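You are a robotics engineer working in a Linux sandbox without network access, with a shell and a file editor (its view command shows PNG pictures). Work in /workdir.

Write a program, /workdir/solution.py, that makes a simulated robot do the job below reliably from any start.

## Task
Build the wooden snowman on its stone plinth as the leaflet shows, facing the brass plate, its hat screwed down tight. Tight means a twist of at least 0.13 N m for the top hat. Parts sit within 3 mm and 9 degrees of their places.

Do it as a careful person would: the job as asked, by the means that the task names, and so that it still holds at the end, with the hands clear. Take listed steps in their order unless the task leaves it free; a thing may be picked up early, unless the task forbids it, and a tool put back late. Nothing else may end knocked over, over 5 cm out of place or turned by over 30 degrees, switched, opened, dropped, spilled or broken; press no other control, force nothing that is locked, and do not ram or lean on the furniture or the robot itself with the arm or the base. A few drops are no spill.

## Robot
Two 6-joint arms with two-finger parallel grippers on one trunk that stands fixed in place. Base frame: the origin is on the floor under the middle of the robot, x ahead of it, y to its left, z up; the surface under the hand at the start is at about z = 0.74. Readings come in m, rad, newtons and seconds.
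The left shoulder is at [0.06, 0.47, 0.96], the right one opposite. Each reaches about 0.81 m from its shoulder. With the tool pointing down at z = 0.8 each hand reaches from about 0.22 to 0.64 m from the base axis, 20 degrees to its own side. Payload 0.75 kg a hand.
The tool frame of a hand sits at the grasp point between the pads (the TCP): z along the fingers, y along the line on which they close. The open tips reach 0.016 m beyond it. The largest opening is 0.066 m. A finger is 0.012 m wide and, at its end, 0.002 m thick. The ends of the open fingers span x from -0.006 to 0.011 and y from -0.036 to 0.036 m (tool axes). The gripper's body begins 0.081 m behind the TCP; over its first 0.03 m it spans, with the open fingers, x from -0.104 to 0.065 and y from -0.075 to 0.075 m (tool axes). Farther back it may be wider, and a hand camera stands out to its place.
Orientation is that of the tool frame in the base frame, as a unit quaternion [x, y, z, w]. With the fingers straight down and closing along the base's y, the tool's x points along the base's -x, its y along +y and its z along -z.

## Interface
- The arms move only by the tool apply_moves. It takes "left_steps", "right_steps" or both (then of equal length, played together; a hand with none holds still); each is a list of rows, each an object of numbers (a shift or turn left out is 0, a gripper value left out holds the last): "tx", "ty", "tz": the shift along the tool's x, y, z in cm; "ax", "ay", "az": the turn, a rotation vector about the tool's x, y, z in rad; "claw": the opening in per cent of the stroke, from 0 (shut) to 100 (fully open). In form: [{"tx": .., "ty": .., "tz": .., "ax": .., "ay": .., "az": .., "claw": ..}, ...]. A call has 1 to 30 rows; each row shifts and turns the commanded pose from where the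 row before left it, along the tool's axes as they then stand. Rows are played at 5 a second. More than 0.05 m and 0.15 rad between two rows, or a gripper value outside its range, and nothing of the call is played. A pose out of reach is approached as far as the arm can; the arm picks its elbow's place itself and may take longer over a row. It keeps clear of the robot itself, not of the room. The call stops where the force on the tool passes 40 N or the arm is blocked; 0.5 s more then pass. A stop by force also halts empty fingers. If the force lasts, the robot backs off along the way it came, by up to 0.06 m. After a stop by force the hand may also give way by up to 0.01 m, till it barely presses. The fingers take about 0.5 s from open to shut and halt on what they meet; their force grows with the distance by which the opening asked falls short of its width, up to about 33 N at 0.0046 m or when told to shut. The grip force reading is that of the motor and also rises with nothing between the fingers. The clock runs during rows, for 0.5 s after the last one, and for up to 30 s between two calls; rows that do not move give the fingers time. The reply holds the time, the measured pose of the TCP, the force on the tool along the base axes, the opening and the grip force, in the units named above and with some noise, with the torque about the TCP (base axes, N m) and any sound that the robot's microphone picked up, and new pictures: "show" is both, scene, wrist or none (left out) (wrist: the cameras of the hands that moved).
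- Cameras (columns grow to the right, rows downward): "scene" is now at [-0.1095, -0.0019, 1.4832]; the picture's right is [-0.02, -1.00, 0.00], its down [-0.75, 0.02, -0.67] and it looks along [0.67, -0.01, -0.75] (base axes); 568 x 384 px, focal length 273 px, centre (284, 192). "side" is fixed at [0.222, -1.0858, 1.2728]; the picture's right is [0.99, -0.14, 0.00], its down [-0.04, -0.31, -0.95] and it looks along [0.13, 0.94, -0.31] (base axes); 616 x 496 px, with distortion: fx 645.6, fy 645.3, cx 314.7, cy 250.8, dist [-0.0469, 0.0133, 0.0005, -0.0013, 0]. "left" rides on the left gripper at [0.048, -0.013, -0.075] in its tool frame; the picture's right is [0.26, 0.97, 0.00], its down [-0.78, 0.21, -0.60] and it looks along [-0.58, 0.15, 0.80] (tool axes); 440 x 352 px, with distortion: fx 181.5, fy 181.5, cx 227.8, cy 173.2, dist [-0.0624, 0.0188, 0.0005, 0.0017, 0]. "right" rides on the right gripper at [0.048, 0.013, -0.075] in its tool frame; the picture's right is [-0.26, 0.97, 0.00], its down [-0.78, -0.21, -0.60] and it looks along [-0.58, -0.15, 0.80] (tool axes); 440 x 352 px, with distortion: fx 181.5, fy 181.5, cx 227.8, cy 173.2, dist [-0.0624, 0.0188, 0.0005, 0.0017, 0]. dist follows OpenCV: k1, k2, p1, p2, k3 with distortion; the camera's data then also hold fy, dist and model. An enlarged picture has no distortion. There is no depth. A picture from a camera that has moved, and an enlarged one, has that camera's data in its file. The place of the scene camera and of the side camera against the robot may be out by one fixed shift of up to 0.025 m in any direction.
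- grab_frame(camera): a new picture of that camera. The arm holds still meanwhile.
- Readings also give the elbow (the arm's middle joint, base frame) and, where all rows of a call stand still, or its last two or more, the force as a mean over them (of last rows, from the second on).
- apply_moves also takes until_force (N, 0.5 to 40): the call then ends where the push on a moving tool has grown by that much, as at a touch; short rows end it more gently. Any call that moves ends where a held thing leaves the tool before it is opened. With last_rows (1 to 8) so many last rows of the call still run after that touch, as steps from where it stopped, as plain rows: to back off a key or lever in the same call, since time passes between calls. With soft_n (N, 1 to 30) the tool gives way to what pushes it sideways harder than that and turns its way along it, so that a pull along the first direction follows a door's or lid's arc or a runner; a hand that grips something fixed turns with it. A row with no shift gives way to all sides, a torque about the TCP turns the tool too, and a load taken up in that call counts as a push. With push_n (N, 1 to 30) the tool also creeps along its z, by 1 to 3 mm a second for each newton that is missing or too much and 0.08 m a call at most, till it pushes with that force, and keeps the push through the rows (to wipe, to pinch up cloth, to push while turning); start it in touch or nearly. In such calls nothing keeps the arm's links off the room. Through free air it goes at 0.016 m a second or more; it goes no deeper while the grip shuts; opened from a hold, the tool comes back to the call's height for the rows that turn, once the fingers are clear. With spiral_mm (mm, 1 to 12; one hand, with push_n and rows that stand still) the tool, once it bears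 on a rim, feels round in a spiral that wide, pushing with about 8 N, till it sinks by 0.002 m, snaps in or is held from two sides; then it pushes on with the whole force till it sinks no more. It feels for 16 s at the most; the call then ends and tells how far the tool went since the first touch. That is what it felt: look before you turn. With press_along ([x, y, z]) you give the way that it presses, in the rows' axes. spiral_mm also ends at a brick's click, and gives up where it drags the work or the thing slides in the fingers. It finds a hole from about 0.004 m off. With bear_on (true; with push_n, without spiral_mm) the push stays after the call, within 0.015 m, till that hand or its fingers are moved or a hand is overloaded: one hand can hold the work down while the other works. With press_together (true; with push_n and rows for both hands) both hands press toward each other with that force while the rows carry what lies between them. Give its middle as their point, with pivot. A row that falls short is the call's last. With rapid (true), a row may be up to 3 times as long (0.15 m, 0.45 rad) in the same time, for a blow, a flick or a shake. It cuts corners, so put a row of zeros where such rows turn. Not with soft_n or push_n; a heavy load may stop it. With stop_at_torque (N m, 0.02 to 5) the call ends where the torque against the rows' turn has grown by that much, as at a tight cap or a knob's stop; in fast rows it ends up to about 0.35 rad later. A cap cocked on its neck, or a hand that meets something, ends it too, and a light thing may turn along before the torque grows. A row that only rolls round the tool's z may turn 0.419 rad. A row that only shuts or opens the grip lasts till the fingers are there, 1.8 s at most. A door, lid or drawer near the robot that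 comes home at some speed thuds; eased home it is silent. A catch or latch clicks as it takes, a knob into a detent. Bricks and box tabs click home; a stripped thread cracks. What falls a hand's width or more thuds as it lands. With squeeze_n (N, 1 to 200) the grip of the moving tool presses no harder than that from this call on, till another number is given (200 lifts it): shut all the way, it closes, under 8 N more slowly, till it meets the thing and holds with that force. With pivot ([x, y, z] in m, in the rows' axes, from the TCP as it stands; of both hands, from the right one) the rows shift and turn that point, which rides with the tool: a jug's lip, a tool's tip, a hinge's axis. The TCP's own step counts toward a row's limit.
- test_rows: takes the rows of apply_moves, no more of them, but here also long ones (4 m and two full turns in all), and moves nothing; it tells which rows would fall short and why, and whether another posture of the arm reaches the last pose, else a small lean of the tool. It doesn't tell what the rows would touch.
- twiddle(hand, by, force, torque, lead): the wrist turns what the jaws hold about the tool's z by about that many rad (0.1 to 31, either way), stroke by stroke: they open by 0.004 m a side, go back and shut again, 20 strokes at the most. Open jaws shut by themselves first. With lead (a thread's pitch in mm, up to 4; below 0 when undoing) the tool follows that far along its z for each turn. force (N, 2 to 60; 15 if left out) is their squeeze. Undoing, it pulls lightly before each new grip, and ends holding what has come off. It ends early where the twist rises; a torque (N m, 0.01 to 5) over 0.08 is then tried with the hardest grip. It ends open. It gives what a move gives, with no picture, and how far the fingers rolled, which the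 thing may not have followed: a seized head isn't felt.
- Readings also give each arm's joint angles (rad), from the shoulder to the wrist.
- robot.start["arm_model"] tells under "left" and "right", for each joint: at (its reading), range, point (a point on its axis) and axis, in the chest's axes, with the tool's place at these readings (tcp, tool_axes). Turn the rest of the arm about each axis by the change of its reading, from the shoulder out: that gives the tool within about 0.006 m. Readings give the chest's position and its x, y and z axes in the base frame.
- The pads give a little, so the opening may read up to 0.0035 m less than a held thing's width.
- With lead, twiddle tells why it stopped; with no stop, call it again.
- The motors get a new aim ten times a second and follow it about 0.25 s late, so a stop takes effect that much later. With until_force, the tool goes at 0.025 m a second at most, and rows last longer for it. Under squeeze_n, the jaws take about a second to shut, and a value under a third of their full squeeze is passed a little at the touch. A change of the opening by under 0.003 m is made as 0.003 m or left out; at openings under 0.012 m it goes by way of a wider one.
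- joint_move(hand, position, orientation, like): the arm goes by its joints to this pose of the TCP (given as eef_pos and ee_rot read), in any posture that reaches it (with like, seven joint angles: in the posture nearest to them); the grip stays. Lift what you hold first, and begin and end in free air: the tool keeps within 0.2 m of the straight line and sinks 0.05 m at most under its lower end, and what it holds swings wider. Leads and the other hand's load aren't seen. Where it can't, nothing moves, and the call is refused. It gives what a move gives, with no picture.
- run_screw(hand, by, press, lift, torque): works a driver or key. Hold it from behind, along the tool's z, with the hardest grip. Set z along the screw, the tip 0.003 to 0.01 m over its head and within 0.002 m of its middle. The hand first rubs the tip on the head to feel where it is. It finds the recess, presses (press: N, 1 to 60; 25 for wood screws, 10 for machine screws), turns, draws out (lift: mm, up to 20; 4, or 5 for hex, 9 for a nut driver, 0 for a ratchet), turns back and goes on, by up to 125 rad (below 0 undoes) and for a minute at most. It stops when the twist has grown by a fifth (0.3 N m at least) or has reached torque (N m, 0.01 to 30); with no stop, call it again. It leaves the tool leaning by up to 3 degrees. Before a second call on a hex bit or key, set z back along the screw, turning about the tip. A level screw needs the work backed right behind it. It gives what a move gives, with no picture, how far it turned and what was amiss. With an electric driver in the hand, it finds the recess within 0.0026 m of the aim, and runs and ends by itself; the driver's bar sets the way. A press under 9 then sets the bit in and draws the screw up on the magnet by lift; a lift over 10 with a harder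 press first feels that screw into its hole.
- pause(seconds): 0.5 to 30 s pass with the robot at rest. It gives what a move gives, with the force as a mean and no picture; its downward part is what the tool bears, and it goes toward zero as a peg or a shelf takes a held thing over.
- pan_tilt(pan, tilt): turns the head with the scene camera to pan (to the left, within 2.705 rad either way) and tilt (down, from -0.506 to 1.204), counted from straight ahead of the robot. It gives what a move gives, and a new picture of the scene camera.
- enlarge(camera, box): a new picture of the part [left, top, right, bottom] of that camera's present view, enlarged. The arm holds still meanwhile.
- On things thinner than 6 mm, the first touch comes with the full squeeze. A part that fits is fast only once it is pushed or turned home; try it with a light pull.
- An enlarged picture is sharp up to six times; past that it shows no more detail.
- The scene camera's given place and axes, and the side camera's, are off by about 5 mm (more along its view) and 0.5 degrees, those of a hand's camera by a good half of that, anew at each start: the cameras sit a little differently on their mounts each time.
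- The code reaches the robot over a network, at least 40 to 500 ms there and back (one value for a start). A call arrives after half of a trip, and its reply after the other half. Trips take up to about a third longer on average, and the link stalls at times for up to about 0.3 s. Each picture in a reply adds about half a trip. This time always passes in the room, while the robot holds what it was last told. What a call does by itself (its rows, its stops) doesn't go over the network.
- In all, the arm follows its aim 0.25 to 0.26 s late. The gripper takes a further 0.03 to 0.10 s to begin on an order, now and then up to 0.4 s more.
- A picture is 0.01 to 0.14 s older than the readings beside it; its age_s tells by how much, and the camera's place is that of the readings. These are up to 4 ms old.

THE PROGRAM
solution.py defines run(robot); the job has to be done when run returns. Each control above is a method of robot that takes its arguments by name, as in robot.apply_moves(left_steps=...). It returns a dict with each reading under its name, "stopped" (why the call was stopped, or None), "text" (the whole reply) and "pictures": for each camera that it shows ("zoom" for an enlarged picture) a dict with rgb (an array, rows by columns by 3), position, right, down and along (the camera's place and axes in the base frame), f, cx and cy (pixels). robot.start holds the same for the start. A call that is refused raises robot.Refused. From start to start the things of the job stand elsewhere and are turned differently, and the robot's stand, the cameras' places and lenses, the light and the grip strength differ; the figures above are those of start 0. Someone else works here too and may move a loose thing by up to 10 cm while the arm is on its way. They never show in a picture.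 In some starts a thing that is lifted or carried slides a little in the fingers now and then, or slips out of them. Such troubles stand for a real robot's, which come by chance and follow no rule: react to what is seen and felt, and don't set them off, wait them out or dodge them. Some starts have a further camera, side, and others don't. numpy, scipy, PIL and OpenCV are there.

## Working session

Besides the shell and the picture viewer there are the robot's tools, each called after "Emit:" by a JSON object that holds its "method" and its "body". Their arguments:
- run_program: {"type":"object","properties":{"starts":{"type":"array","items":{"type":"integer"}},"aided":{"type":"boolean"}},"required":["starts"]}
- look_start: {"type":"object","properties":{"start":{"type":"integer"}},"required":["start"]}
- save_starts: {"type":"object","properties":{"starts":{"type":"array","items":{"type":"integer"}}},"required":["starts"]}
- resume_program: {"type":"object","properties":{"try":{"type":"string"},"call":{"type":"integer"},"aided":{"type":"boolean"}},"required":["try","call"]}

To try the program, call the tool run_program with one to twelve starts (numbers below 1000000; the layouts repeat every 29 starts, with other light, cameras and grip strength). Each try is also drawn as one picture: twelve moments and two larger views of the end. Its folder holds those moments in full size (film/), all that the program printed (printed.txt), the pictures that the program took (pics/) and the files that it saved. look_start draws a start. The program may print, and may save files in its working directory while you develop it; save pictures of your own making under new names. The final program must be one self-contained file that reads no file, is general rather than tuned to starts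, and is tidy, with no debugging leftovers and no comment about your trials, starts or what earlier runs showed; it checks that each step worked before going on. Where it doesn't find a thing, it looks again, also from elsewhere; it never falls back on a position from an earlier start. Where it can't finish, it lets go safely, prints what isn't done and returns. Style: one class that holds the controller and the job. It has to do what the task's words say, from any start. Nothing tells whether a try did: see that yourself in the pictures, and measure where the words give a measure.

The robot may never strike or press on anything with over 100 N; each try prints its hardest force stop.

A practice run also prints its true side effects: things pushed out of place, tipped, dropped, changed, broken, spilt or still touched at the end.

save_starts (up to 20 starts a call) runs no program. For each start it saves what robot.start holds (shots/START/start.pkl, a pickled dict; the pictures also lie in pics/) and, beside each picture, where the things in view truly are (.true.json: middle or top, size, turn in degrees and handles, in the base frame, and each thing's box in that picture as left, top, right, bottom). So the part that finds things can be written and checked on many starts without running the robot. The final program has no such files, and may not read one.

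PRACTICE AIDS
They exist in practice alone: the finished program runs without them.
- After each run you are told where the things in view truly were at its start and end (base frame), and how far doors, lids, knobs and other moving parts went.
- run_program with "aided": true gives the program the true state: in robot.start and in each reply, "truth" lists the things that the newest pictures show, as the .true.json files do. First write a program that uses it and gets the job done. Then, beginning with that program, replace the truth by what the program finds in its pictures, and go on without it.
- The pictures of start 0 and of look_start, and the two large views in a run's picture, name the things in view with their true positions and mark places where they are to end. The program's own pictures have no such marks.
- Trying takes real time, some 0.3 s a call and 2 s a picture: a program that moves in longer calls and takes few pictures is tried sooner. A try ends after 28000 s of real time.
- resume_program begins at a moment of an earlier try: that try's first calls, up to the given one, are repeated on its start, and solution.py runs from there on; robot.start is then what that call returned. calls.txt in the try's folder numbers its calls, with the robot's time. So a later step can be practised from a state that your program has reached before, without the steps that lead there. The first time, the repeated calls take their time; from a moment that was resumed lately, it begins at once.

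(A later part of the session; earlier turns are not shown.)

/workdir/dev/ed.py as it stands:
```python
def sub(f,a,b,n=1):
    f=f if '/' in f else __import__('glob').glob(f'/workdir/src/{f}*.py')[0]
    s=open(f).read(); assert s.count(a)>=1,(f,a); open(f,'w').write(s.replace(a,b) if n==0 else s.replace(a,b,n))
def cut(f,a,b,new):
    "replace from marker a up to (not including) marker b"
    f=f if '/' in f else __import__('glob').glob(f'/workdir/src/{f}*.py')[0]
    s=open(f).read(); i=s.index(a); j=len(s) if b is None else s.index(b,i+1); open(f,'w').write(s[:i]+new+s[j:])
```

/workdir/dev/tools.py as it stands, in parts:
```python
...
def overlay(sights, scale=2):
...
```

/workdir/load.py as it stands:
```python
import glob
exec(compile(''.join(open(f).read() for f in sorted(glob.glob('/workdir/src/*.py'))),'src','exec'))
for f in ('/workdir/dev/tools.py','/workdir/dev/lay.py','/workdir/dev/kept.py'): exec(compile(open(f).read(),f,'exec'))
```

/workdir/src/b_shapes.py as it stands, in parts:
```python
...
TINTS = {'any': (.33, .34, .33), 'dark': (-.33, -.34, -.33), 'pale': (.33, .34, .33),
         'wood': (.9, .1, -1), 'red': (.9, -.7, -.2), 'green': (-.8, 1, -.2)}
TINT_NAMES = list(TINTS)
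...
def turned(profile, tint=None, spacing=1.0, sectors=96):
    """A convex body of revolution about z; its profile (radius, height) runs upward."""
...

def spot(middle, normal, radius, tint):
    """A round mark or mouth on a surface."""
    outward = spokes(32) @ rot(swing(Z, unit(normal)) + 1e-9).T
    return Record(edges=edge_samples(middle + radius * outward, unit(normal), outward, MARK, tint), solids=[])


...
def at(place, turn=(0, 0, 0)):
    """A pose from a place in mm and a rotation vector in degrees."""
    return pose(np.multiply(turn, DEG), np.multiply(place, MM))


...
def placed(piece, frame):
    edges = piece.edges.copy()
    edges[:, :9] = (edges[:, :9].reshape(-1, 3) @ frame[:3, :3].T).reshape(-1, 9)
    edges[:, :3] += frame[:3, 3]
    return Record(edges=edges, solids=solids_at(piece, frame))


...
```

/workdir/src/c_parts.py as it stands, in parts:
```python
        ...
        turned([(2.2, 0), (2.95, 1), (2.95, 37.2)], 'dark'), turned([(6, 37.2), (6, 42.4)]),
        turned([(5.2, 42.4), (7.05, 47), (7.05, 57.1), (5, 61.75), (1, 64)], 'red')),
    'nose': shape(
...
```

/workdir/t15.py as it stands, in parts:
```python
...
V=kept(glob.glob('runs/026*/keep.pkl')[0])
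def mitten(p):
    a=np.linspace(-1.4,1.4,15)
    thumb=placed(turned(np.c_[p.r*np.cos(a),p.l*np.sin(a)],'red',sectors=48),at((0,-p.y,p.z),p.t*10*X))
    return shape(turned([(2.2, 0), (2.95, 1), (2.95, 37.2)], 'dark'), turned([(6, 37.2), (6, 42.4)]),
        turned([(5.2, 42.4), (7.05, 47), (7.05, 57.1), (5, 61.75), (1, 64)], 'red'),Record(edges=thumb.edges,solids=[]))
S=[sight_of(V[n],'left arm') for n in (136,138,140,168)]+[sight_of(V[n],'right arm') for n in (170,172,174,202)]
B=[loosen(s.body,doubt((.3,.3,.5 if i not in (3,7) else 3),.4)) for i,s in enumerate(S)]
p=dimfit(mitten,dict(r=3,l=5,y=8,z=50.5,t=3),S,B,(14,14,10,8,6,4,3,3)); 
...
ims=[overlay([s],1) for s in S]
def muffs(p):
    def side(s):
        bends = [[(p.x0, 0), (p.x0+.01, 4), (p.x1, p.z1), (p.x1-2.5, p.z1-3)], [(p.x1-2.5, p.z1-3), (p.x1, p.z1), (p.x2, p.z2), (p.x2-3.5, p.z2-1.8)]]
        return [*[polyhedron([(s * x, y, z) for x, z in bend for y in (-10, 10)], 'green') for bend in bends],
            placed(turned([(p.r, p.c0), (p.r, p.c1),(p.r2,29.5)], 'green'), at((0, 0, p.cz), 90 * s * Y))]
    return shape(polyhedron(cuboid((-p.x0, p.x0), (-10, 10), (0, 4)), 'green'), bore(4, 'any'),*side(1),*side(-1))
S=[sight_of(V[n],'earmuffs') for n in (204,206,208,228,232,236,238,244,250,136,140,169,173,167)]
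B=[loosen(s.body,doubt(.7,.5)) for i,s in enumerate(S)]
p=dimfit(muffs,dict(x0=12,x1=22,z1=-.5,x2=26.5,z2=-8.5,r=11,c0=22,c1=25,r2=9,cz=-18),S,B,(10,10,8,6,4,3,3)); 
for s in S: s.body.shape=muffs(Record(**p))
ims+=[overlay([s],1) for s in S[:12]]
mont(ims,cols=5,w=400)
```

View /workdir/m.png

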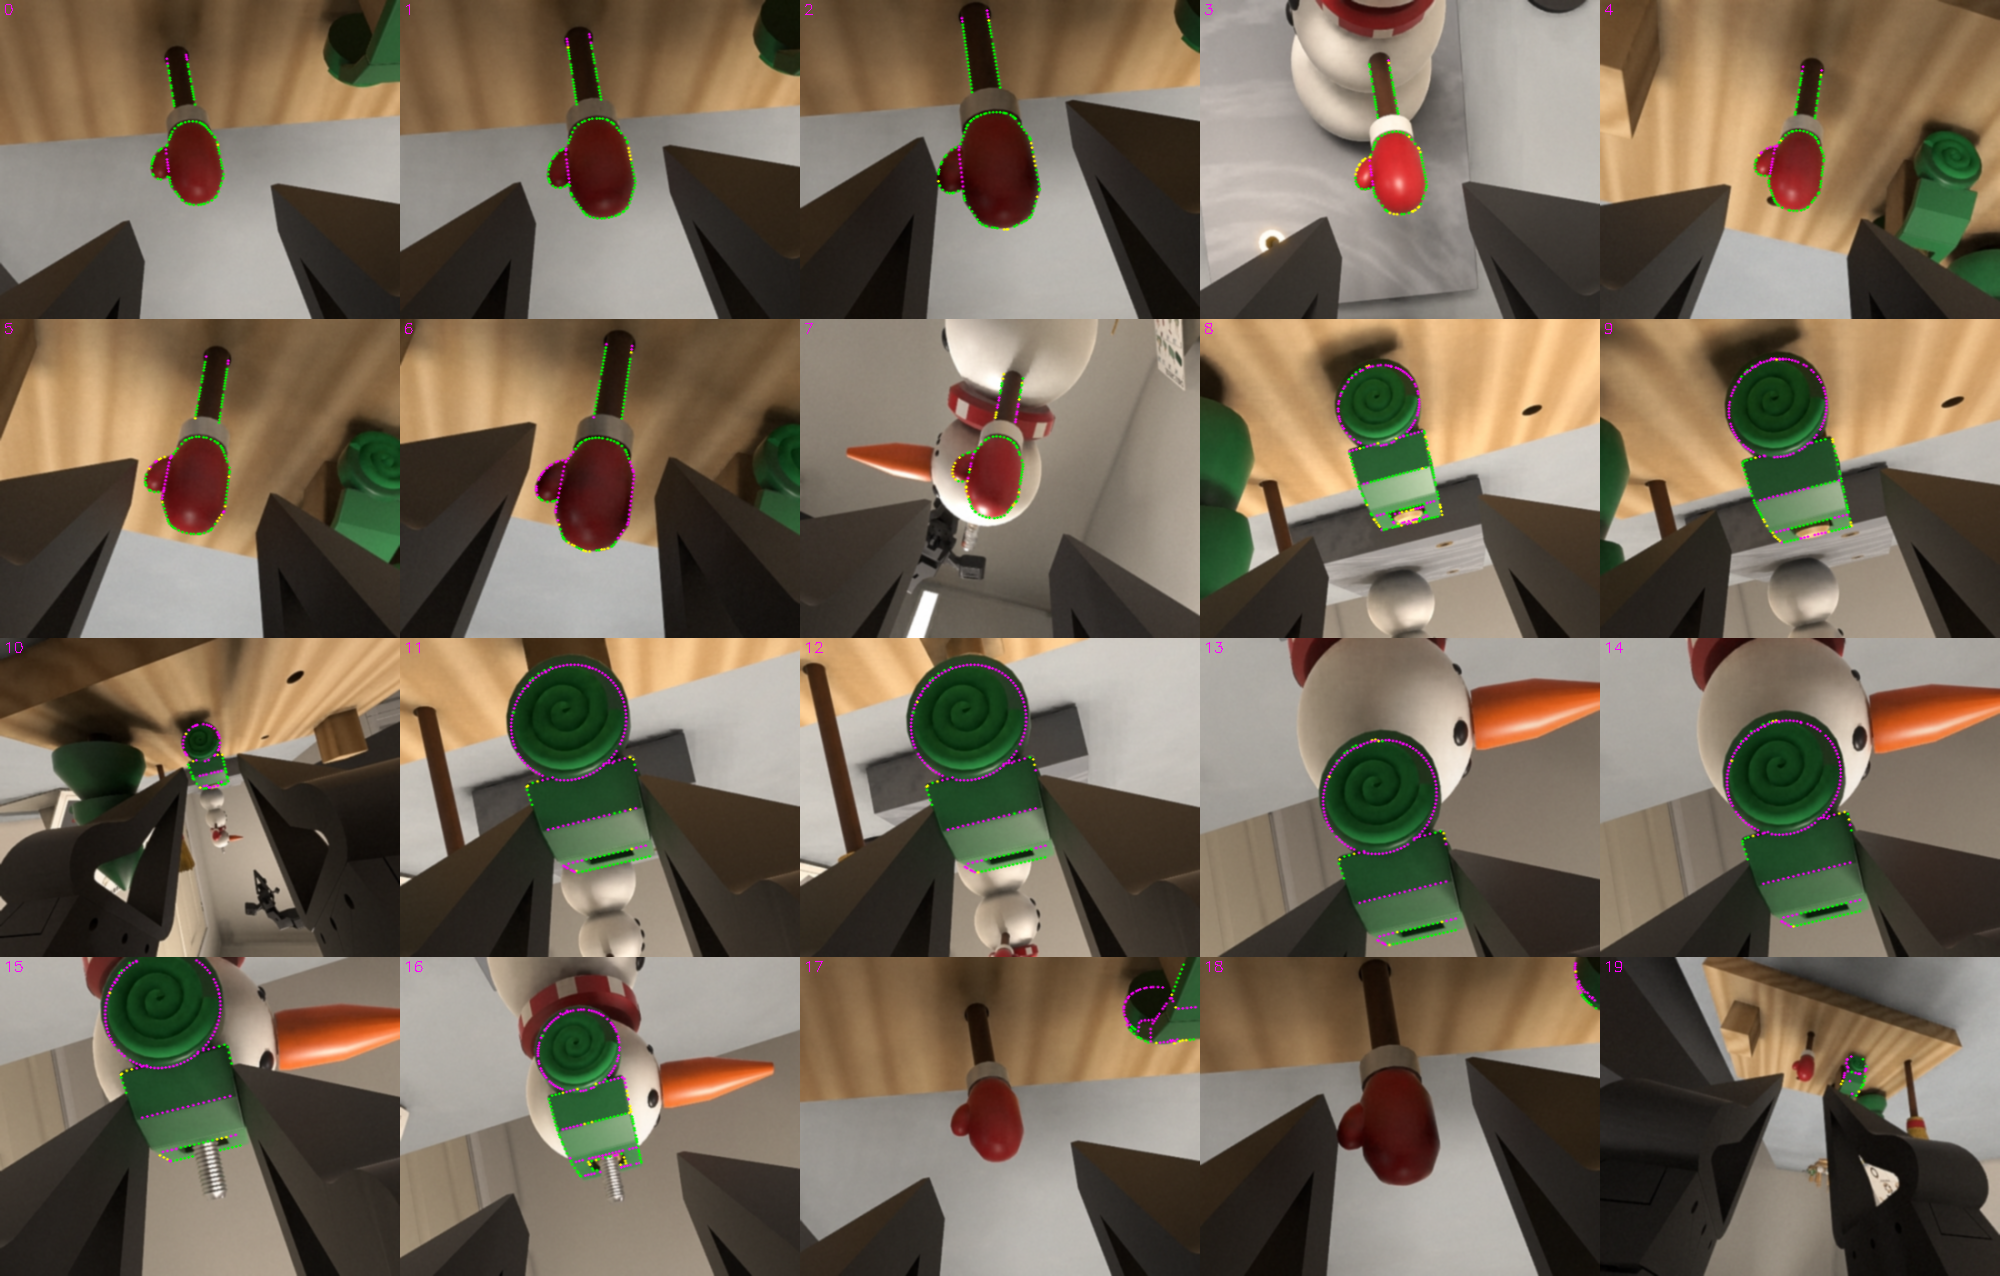

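```bash
cd /workdir; python3 - <<'E'
exec(open('/workdir/dev/ed.py').read())
sub('b',"'red': (.9, -.7, -.2), 'green': (-.8, 1, -.2)","'red': (.45, -1, -.1), 'green': (-1, .5, -.15)")
sub('c',"(5, 61.75), (1, 64)], 'red')),","(5, 61.75), (1, 64)], 'red'),\n        placed(oval(3.05, 5.1, 'red'), at((0, -7.9, 51), 28 * X))),")
sub('b',"def spot(",'''def oval(radius, half_length, tint):
    angles = np.linspace(-1.4, 1.4, 15)
    return turned(np.c_[radius * np.cos(angles), half_length * np.sin(angles)], tint, sectors=48)


def spot(''')
s=open('t15.py').read()
s=s[:s.index('def mitten')]+s[s.index('def muffs'):]
s=s.replace("[(p.r, p.c0), (p.r, p.c1),(p.r2,29.5)]","[(p.r, p.c0), (p.r, p.c0+p.c1),(9,29.5)]").replace("c1=25,r2=9","c1=4").replace("ims+=[overlay([s],1) for s in S[:12]]","ims=[overlay([S[i]],2)[100:600,150:750] for i in (1,3,5,7,8,9,11,12,13)]").replace("cols=5,w=400","cols=3")
open('t15.py','w').write(s)
E
timeout 500 python3 t15.py
```

```text
x0=12.32(0.23) x1=21.05(0.17) z1=-0.22(0.07) x2=25.90(0.17) z2=-7.99(0.09) r=10.97(0.03) c0=21.85(0.19) c1=5.58(0.18) cz=-18.15(0.09)
```

View /workdir/m.png

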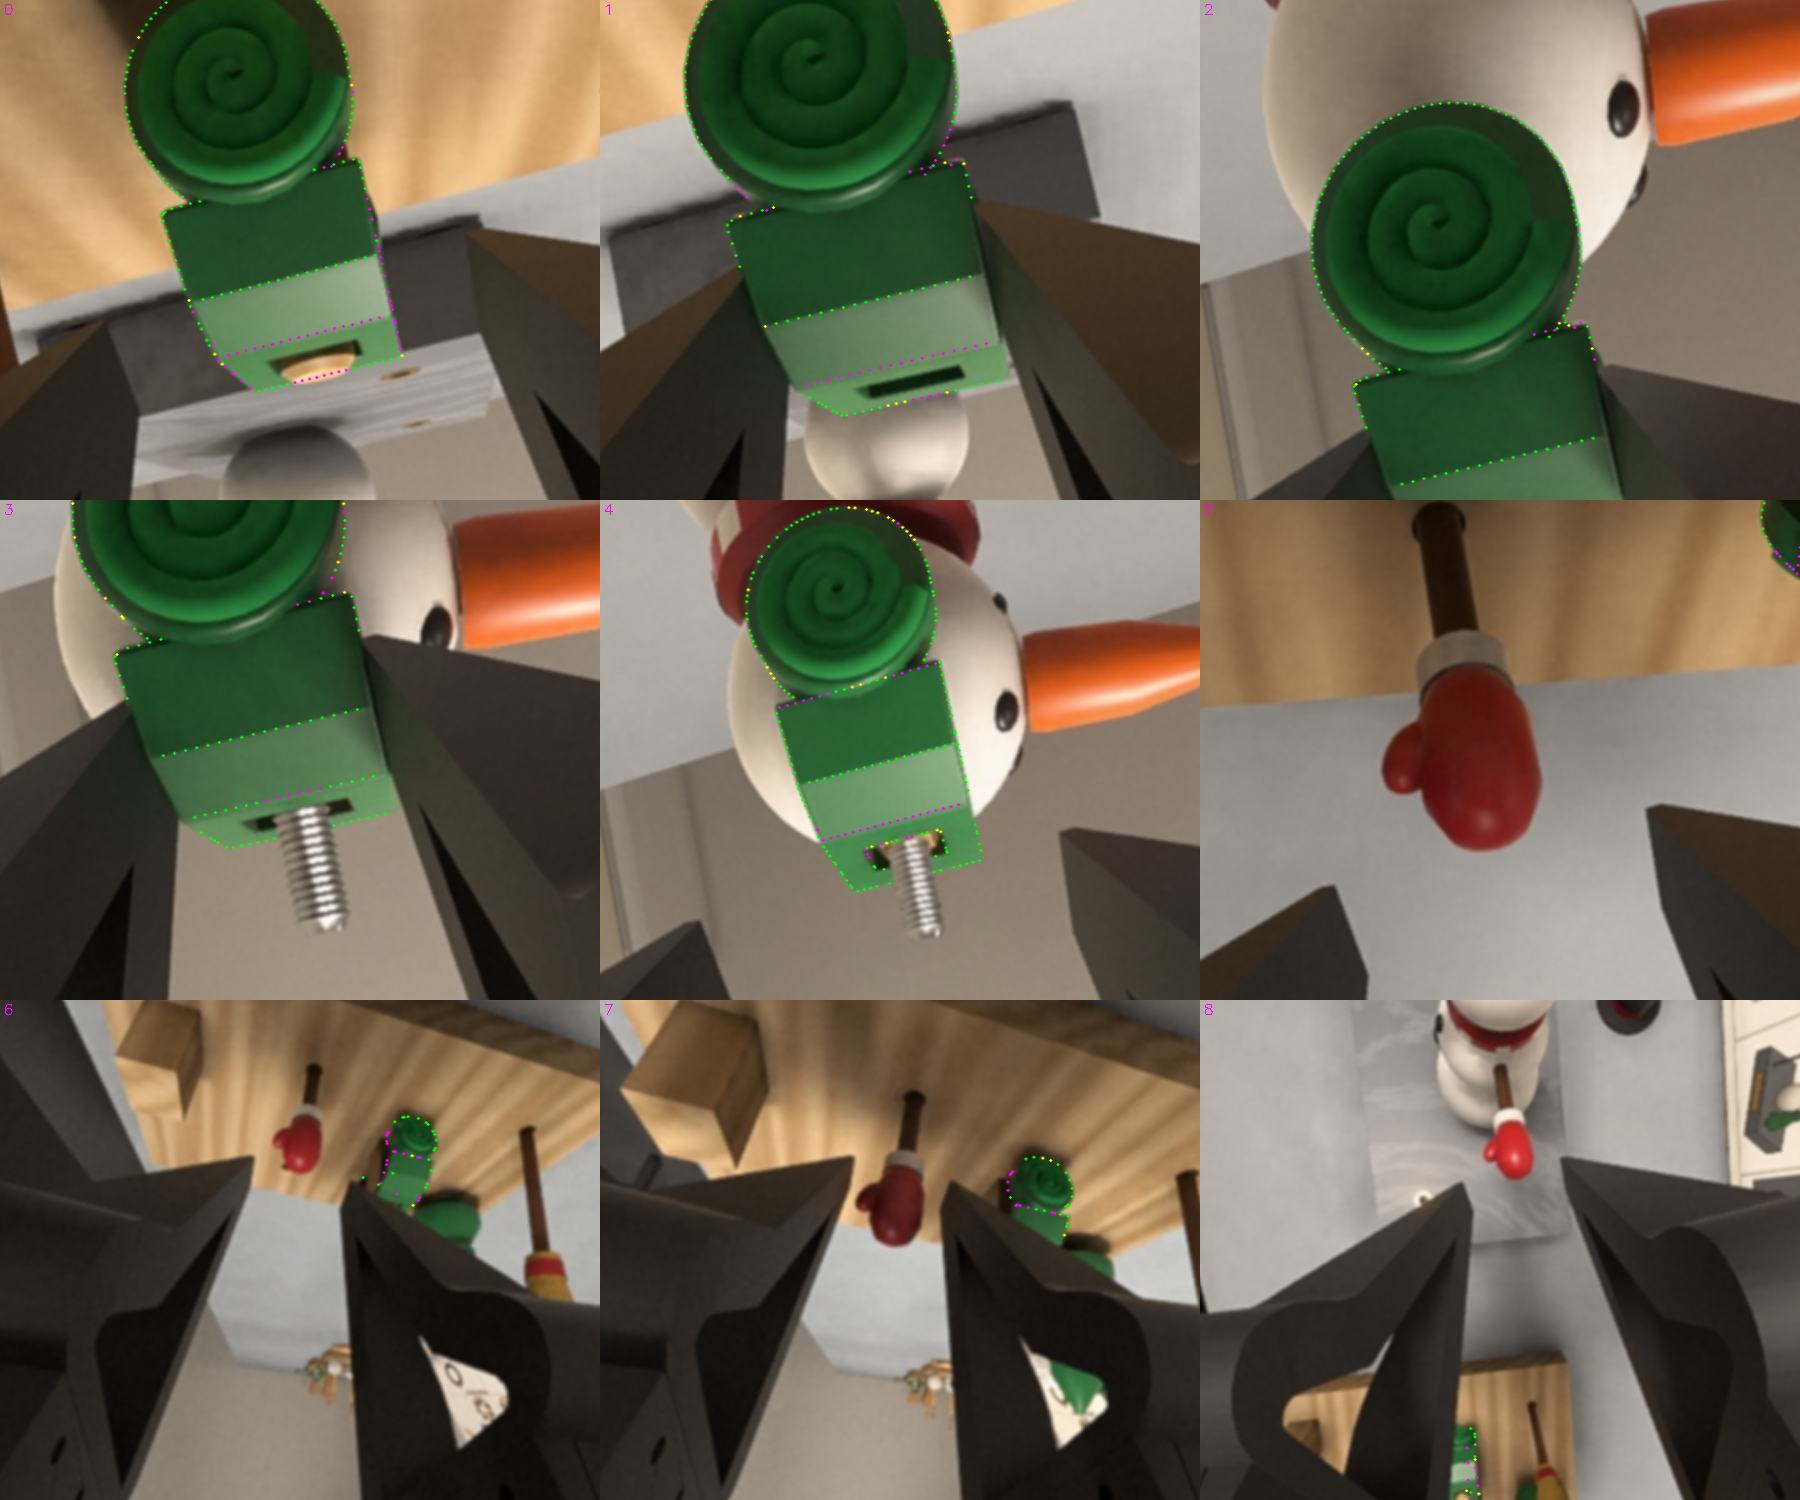

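```bash
cd /workdir; ls; wc -l src/*.py dev/*.py; cat mk.sh lg.sh
```

```text
b0.pkl
dev
ident.npy
lg.sh
load.py
m.png
m2.png
mk.sh
mont.py
pics
runs
shots
side0.pkl
solution.py
src
start0
t1.py
t10.py
t11.py
t12.py
t13.py
t14.py
t15.py
t2.py
t3.py
t4.py
t5.py
t6.py
t7.py
t8.py
t9.py
   76 src/a_geom.py
  157 src/b_shapes.py
  129 src/c_parts.py
  193 src/d_fit.py
   70 src/e_arm.py
   69 src/f_plan.py
  162 src/g_builder.py
   89 src/h_see.py
  185 src/i_job.py
   57 dev/base.py
   36 dev/ctl.py
   22 dev/e1.py
    5 dev/e10.py
   16 dev/e2.py
   14 dev/e3.py
   24 dev/e4.py
   11 dev/e5.py
    6 dev/e6.py
   12 dev/e7.py
    9 dev/e8.py
   31 dev/e9.py
    7 dev/ed.py
   73 dev/hooks.py
    9 dev/kept.py
   14 dev/lay.py
   16 dev/rect.py
   82 dev/tools.py
 1574 total
#!/bin/bash
cd /workdir; if [ -z "$1" ]; then cat src/*.py > solution.py; else cat src/*.py dev/hooks.py dev/$1.py > solution.py; fi; python3 -c "import ast;ast.parse(open('/workdir/solution.py').read())"
#!/bin/bash
# lg.sh run [tail]: the log without fit lines
d=$(ls -d /workdir/runs/$1* | tail -1); grep -v -e '^  \[' -e 'joints off' $d/log.txt | cut -c1-${3:-170} | tail -${2:-60}
```

```bash
cd /workdir; cat src/a_geom.py src/b_shapes.py src/c_parts.py
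```

```text
"""Builds the wooden snowman on its stone plinth, as the leaflet shows.

The joints' readings are degrees off, so every grip and every fit is steered by sight: the
outlines of measured shapes are laid over the pictures of the hand cameras and the head camera.
"""
import itertools
from types import SimpleNamespace as Record

import cv2
import numpy as np
from scipy.spatial import ConvexHull
from scipy.spatial.transform import Rotation

MM = 1e-3
DEG = np.pi / 180
X, Y, Z = np.eye(3)


# ---------------------------------------------------------------- poses

def rot(vector):
    return cv2.Rodrigues(np.asarray(vector, float))[0]


def rotvec(matrix):
    return Rotation.from_matrix(matrix[:3, :3]).as_rotvec()


def pose(turn=np.eye(3), place=(0, 0, 0)):
    """A 4 x 4 pose from a rotation (matrix or vector) and a place."""
    result = np.eye(4)
    result[:3, :3] = turn if np.ndim(turn) == 2 else rot(turn)
    result[:3, 3] = place
    return result


def shift(vector):
    return pose(place=vector)


def inverse(frame):
    return pose(frame[:3, :3].T, -frame[:3, :3].T @ frame[:3, 3])


def carry(frame, points):
    return np.asarray(points, float) @ frame[:3, :3].T + frame[:3, 3]


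def unit(vectors):
    vectors = np.asarray(vectors, float)
    return vectors / np.maximum(np.linalg.norm(vectors, axis=-1, keepdims=True), 1e-12)


def twist(start, end):
    """Turn and shift from one pose to another, in the axes of the first."""
    step = inverse(start) @ end
    return np.r_[rotvec(step), step[:3, 3]]


def moved(frame, step):
    return frame @ pose(step[:3], step[3:])


def swing(start, end):
    """The least rotation vector that turns one direction into another."""
    axis = np.cross(start, end)
    return unit(axis) * np.arctan2(np.linalg.norm(axis), np.dot(start, end))


def heading(frame):
    return np.arctan2(frame[1, 0], frame[0, 0])


def wrap(angle, period=2 * np.pi):
    return (angle + period / 2) % period - period / 2


# ---------------------------------------------------------------- shapes (given in mm)
# A shape is a list of pieces. A piece has edge samples (point, two normals, kind, tint), which
# give its outline from any eye, and convex solids (planes), which hide things and must be missed.

RIM, CREASE, MARK = range(3)
TINTS = {'any': (.33, .34, .33), 'dark': (-.33, -.34, -.33), 'pale': (.33, .34, .33),
         'wood': (.9, .1, -1), 'red': (.45, -1, -.1), 'green': (-1, .5, -.15)}
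TINT_NAMES = list(TINTS)


def edge_samples(points, first, second, kind, tint):
    points, first, second = (a.reshape(-1, 3) for a in np.broadcast_arrays(points, first, second))
    if tint is None:
        return np.zeros((0, 11))
    return np.c_[points * MM, first, second, np.tile([kind, TINT_NAMES.index(tint)], (len(points), 1))]


def solid(corners):
    corners = np.reshape(corners, (-1, 3)) * MM
    hull, middle = ConvexHull(corners), (corners.min(0) + corners.max(0)) / 2
    return Record(planes=np.unique(hull.equations.round(6), axis=0), facets=corners[hull.simplices],
                  middle=middle, radius=np.linalg.norm(corners - middle, axis=1).max())


def between(start, end, spacing):
    count = max(1, round(np.linalg.norm(np.subtract(end, start)) / spacing))
    return start + np.subtract(end, start) * ((np.arange(count) + .5) / count)[:, None]


def polyhedron(corners, tint=None, creases=None, spacing=1.0):
    corners = np.reshape(corners, (-1, 3)).astype(float)
    hull, rows = ConvexHull(corners), [np.zeros((0, 11))]
    for face, neighbours in enumerate(hull.neighbors):
        for other in neighbours[neighbours > face]:
            first, second = hull.equations[[face, other], :3]
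            if first @ second < .999:
                points = between(*corners[np.intersect1d(*hull.simplices[[face, other]])], spacing)
                rows += [edge_samples(points, first, second, RIM, tint),
                         edge_samples(points, first, second, CREASE, creases)]
    return Record(edges=np.vstack(rows), solids=[solid(corners)])


def cuboid(xs, ys, zs):
    return [(x, y, z) for x in xs for y in ys for z in zs]


def spokes(count, phase=0.0):
    angles = (np.arange(count) + phase) * 2 * np.pi / count
    return np.c_[np.cos(angles), np.sin(angles), np.zeros(count)]


def turned(profile, tint=None, spacing=1.0, sectors=96):
    """A convex body of revolution about z; its profile (radius, height) runs upward."""
    profile = np.array([(0, profile[0][1]), *profile, (0, profile[-1][1])], float)
    normals = unit(np.diff(profile, axis=0)[:, ::-1] * (1, -1))

    def spin(pairs, phase=0.0, count=sectors):
        pairs = np.reshape(pairs, (-1, 1, 2))
        return pairs[..., :1] * spokes(count, phase) + pairs[..., 1:] * Z

    rows = [edge_samples(spin(profile[1:-1]), spin(normals[:-1]), spin(normals[1:]), RIM, tint)]
    for low, high, normal in zip(profile[1:-2], profile[2:-1], normals[1:-1]):
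        rows.append(edge_samples(spin(between(low, high, spacing)), spin(normal, -.5), spin(normal, .5), RIM, tint))
    coarse = profile[1:-1:1 + len(profile) // 12]
    return Record(edges=np.vstack(rows), solids=[solid(spin(np.vstack([coarse, profile[-2]]), count=16))])


def ball(radius, half_height):
    top = np.arcsin(half_height / radius)
    angles = np.linspace(-top, top, 37)
    return turned(np.c_[np.cos(angles), np.sin(angles)] * radius, 'any', spacing=5)


def oval(radius, half_length, tint):
    angles = np.linspace(-1.4, 1.4, 15)
    return turned(np.c_[radius * np.cos(angles), half_length * np.sin(angles)], tint, sectors=48)


def spot(middle, normal, radius, tint):
    """A round mark or mouth on a surface."""
    outward = spokes(32) @ rot(swing(Z, unit(normal)) + 1e-9).T
    return Record(edges=edge_samples(middle + radius * outward, unit(normal), outward, MARK, tint), solids=[])


def bead(middle, radius, height):
    """A dark button that bulges from a ball."""
    angles = np.linspace(0, 1.4, 5)
    dome = turned(np.c_[radius * np.cos(angles), height * np.sin(angles)], 'dark', sectors=32)
    return Record(edges=placed(dome, pose(swing(Z, middle), middle * MM)).edges, solids=[])


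def patch(corners, normal, tint, spacing=.7):
    """A mark or mouth with straight sides on a flat surface."""
    corners, rows = np.array(corners, float), []
    for start, end in zip(corners, np.roll(corners, 1, axis=0)):
        outward = unit(np.cross(end - start, normal))
        outward *= np.sign(outward @ (start - corners.mean(0)))
        rows.append(edge_samples(between(start, end, spacing), np.array(normal, float), outward, MARK, tint))
    return Record(edges=np.vstack(rows), solids=[])


def bore(height, tint='dark', half=5.27):
    """The mouth of a square hole in a level face."""
    return patch([(half * x, half * y, height) for x, y in ((1, 1), (1, -1), (-1, -1), (-1, 1))],
                 Z * np.sign(height), tint)


def bearing(azimuth, elevation):
    """A direction from the snowman's front (-y) toward its +x side, and upward, in degrees."""
    return rot(Z * azimuth * DEG) @ rot(-X * elevation * DEG) @ -Y


def at(place, turn=(0, 0, 0)):
    """A pose from a place in mm and a rotation vector in degrees."""
    return pose(np.multiply(turn, DEG), np.multiply(place, MM))


def solids_at(piece, frame):
    back = inverse(frame)
    return [Record(planes=s.planes @ back, facets=carry(frame, s.facets), middle=carry(frame, s.middle),
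                   radius=s.radius) for s in piece.solids]


def placed(piece, frame):
    edges = piece.edges.copy()
    edges[:, :9] = (edges[:, :9].reshape(-1, 3) @ frame[:3, :3].T).reshape(-1, 9)
    edges[:, :3] += frame[:3, 3]
    return Record(edges=edges, solids=solids_at(piece, frame))


def skin(piece, spacing):
    """Points all over the surface of a piece's solids, about so far apart."""
    points = []
    for facet in np.vstack([s.facets for s in piece.solids]):
        count = 1 + int(np.ptp(facet, axis=0).max() * 1.5 / spacing)
        shares = np.array([(i, j, count - i - j) for i in range(count + 1) for j in range(count + 1 - i)])
        points.append(shares @ facet / count)
    points = np.vstack([s.facets.reshape(-1, 3) for s in piece.solids] + points)
    return points[np.unique(points // spacing, axis=0, return_index=True)[1]]


def gaps(points, solids, limit=.05):
    """How far each point lies from the nearest of the solids, at least; below zero inside one."""
    result = np.full(len(points), limit)
    low, high = points.min(0), points.max(0)
    for item in solids:
        if np.linalg.norm(item.middle - np.clip(item.middle, low, high)) < item.radius + limit:
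            near = np.flatnonzero(((points - item.middle) ** 2).sum(1) < (item.radius + limit) ** 2)
            result[near] = np.minimum(result[near], (points[near] @ item.planes[:, :3].T + item.planes[:, 3]).max(1))
    return result


def shape(*pieces):
    edges = np.vstack([piece.edges for piece in pieces])
    return Record(edges=edges, solids=[s for piece in pieces for s in piece.solids])



# ---------------------------------------------------------------- the kit
# The plinth's frame has its front, with the brass plate, toward -y. A peg's frame lies at its tip.

TABLE = .74
POST, SOCKET = np.array([0, 14, 0]), np.array([68, -34, 30])
ARM_RISE, NOSE_RISE = 30, 10


def earmuff_side(side):
    bends = [[(12, 0), (12, 4), (22, -.5), (19.5, -3.5)], [(19.5, -3.5), (22, -.5), (26.5, -8.5), (23, -10.3)]]
    return [*[polyhedron([(side * x, y, z) for x, z in bend for y in (-10, 10)], 'green') for bend in bends],
            placed(turned([(11, 22), (11, 28)], 'green'), at((0, 0, -18), 90 * side * Y))]


SHAPES = {
    'plinth': shape(
        polyhedron(cuboid((-100, 100), (-65, 65), (0, 30)), 'any', 'any', 2.5),
        polyhedron(np.array(cuboid((-5, 5), (-5, 5), (30, 171)) + cuboid((-3, 3), (-3, 3), (174,))) + POST, 'wood'),
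        placed(turned([(2.5, 174), (2.5, 188.5)]), at(POST)),
        *[spot(SOCKET * (side, 1, 1), Z, radius, tint)
          for side in (-1, 1) for radius, tint in ((3, 'dark'), (6.3, 'wood'))],
        patch([(-45, -65.5, 6), (45, -65.5, 6), (45, -65.5, 24), (-45, -65.5, 24)], -Y, 'wood', 2)),
    'block': shape(
        polyhedron(cuboid((-65, 65), (-110, 110), (0, 24)), 'wood', 'any', 2.5),
        polyhedron(cuboid((-47, -23), (-92, -72), (24, 58)), 'any'),
        polyhedron(cuboid((-8, 8), (15, 35), (24, 56)))),
    'large': shape(ball(29, 26), bore(26), bore(-26)),
    'buttoned': shape(
        ball(24.5, 21.5), bore(21.5), bore(-21.5),
        *[spot(24.3 * bearing(90 * side, ARM_RISE), bearing(90 * side, ARM_RISE), 3.2, 'dark') for side in (-1, 1)],
        *[bead(24.3 * bearing(0, rise), 3.5, 1.7) for rise in (-22, .5, 23)]),
    'head': shape(
        ball(21, 18), bore(18), bore(-18), spot(20.8 * bearing(0, NOSE_RISE), bearing(0, NOSE_RISE), 2.9, 'dark'),
        *[bead(20.9 * bearing(25.3 * side, 27.6), 2.5, 1.3) for side in (-1, 1)]),
    'scarf': shape(turned([(16.3, -4.5), (18.9, -2.5), (18.9, 2.5), (16.3, 4.5)], 'red'),
                   bore(4.5, 'any'), bore(-4.5, 'any')),
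    'hat': shape(turned([(25, 0), (25, 3.5)], 'dark'), turned([(14.3, 3.5), (15.9, 32)], 'dark')),
    'earmuffs': shape(polyhedron(cuboid((-12, 12), (-10, 10), (0, 4)), 'green'), bore(4, 'any'),
                      *earmuff_side(1), *earmuff_side(-1)),
    'arm': shape(
        turned([(2.2, 0), (2.95, 1), (2.95, 37.2)], 'dark'), turned([(6, 37.2), (6, 42.4)]),
        turned([(5.2, 42.4), (7.05, 47), (7.05, 57.1), (5, 61.75), (1, 64)], 'red'),
        placed(oval(3.05, 5.1, 'red'), at((0, -7.9, 51), 28 * X))),
    'nose': shape(
        turned([(2, 0), (2.7, 1), (2.7, 10)], 'any'),
        turned([(6.1, 10), (6.4, 12), (5.9, 24), (1.6, 42)], 'red')),
    'broom': shape(
        turned([(2.2, 0), (2.9, 1), (2.9, 83)], 'dark'),
        turned([(5.9, 83), (6.5, 93)], 'red'), turned([(6.5, 93), (10.9, 119)], 'wood')),
    'tree': shape(
        turned([(2.2, 0), (3, 1), (3, 15)], 'dark'), turned([(6, 15), (6, 23.8)], 'dark'),
        turned([(17, 23.8), (20.8, 26.1), (20.8, 33.4), (12.6, 48.4)], 'green'),
        turned([(13.2, 48.4), (16.2, 50.2), (16.2, 57.3), (9.6, 73)], 'green'),
        turned([(9.3, 73), (11.6, 74.2), (11.6, 81), (.9, 99)], 'green')),
}


ROUND = 24
SPINS = np.array([pose(Z * step * 2 * np.pi / ROUND) for step in range(ROUND)])


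def grips(height, width, leans, depth=8, best=15, cost=0.0, spins=range(ROUND), aside=0):
    """Ways to pinch a part's axis at a height, `depth` beyond the TCP, from each side of it.

    A lean tips the tool from along the axis (0) so that its camera looks at the part's lower end."""
    barred = np.where(np.isin(range(ROUND), spins), 0, np.inf)
    return [Record(tools=SPINS @ at((aside, 0, height), -lean * Y) @ at((3, 0, depth), 180 * Y), width=width * MM,
                   costs=barred + cost + ((lean - best) / 35) ** 2) for lean in leans]


def part(kind, holds, seat, entry, turns=1, home=None, bed=0, host='plinth'):
    """A part's grips, its seat on the plinth and how far it runs in there, how many turns about its
    axis look alike, and for a trimming its home on the block and how deep it sits there."""
    return Record(shape=SHAPES[kind], kind=kind, grips=holds, seat=seat, entry=entry * MM, turns=turns,
                  home=home, bed=bed * MM, host=host, peg=kind in ('nose', 'arm', 'tree', 'broom'))


def arm_part(side):
    seat = at(POST + 103.5 * Z + 11.5 * bearing(90 * side, ARM_RISE), side * (90 - ARM_RISE) * Y)
    return part('arm', grips(52, 14, range(-10, 71, 10), best=25), seat, 13, home=at((35 * side, -25, 12)), bed=12,
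                host='buttoned ball')


PARTS = {
    'large ball': part('large', grips(0, 58, range(0, 56, 5), best=30), at(POST + 56 * Z), 158.5, 4),
    'buttoned ball': part('buttoned', grips(0, 49, range(-20, 51, 10)), at(POST + 103.5 * Z), 106.5),
    'scarf': part('scarf', grips(0, 37.8, range(-10, 41, 10), 13, best=5), at(POST + 129.5 * Z), 63.5, 4),
    'head': part('head', grips(0, 42, range(-20, 51, 10)), at(POST + 152 * Z), 54.5),
    'nose': part('nose', grips(20, 12.4, range(-10, 101, 10), 9, best=30),
                 at(POST + 152 * Z + 10.8 * bearing(0, NOSE_RISE), (90 - NOSE_RISE) * X), 10, ROUND,
                 at((-35, -83.3, 47.8), 90 * X), 9, 'head'),
    'left arm': arm_part(1),
    'right arm': arm_part(-1),
    'earmuffs': part('earmuffs', grips(-17, 57, range(-20, 61, 10), 9, spins=(6, 18))
                     + grips(-1, 20, range(-10, 61, 10), 11, 30, 1, (0, 12), -18)
                     + grips(-17, 22, range(20, 81, 10), 10, 40, 1.5, (0, 12), -25.5),
                     at(POST + 170 * Z), 18.5, 2, at((0, 25, 56)), 30),
    'hat': part('hat', grips(18, 30.5, range(-10, 31, 5), 6, best=0), at(POST + 174 * Z), 14.5, ROUND),
    'tree': part('tree', grips(77.5, 23.2, range(-10, 81, 10), best=35) + grips(54, 32.4, range(-10, 81, 10), best=35),
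                 at(SOCKET - 15 * Z), 15, ROUND, at((35, 80, 9)), 15),
    'broom': part('broom', grips(88, 12.4, range(30, 91, 10), best=40), at(SOCKET * (-1, 1, 1) - 18 * Z), 18, ROUND,
                  at((-35, 80, 6)), 18),
}


# ---------------------------------------------------------------- the hand

FINGER = [(16, -.8, 8.9, 0, 2), (-25, -15.1, 17.6, 3.8, 18.5), (-50, -25, 29, 6, 27), (-81, -25, 22, 6, 27)]


def finger_corners(levels):
    return [(x, y, z) for z, back, front, inner, outer in levels for x in (back, front) for y in (inner, outer)]


def both_fingers(piece, width):
    """A finger and its mirror image, so far apart."""
    return shape(*[placed(piece, np.diag([1, side, 1, 1]) @ shift(Y * width / 2)) for side in (1, -1)])


FINGER_TIP = polyhedron(finger_corners(FINGER[:2]), 'dark', spacing=.5)
FINGER_TIP.edges = FINGER_TIP.edges[FINGER_TIP.edges[:, 2] > -23 * MM]
WHOLE_FINGER = shape(*[polyhedron(finger_corners(FINGER[i:i + 2])) for i in range(3)])
PALM = shape(polyhedron(cuboid((-37, 37), (-75, 75), (-135, -81))),
             polyhedron(cuboid((-104, -37), (-35, 35), (-135, -81))),
             polyhedron(cuboid((37, 65), (-26, 26), (-111, -65))),
             polyhedron(cuboid((-40, 40), (-40, 40), (-240, -135))))
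FINGER_SKIN, PALM_SKIN = skin(WHOLE_FINGER, 5 * MM), skin(PALM, 15 * MM)
```

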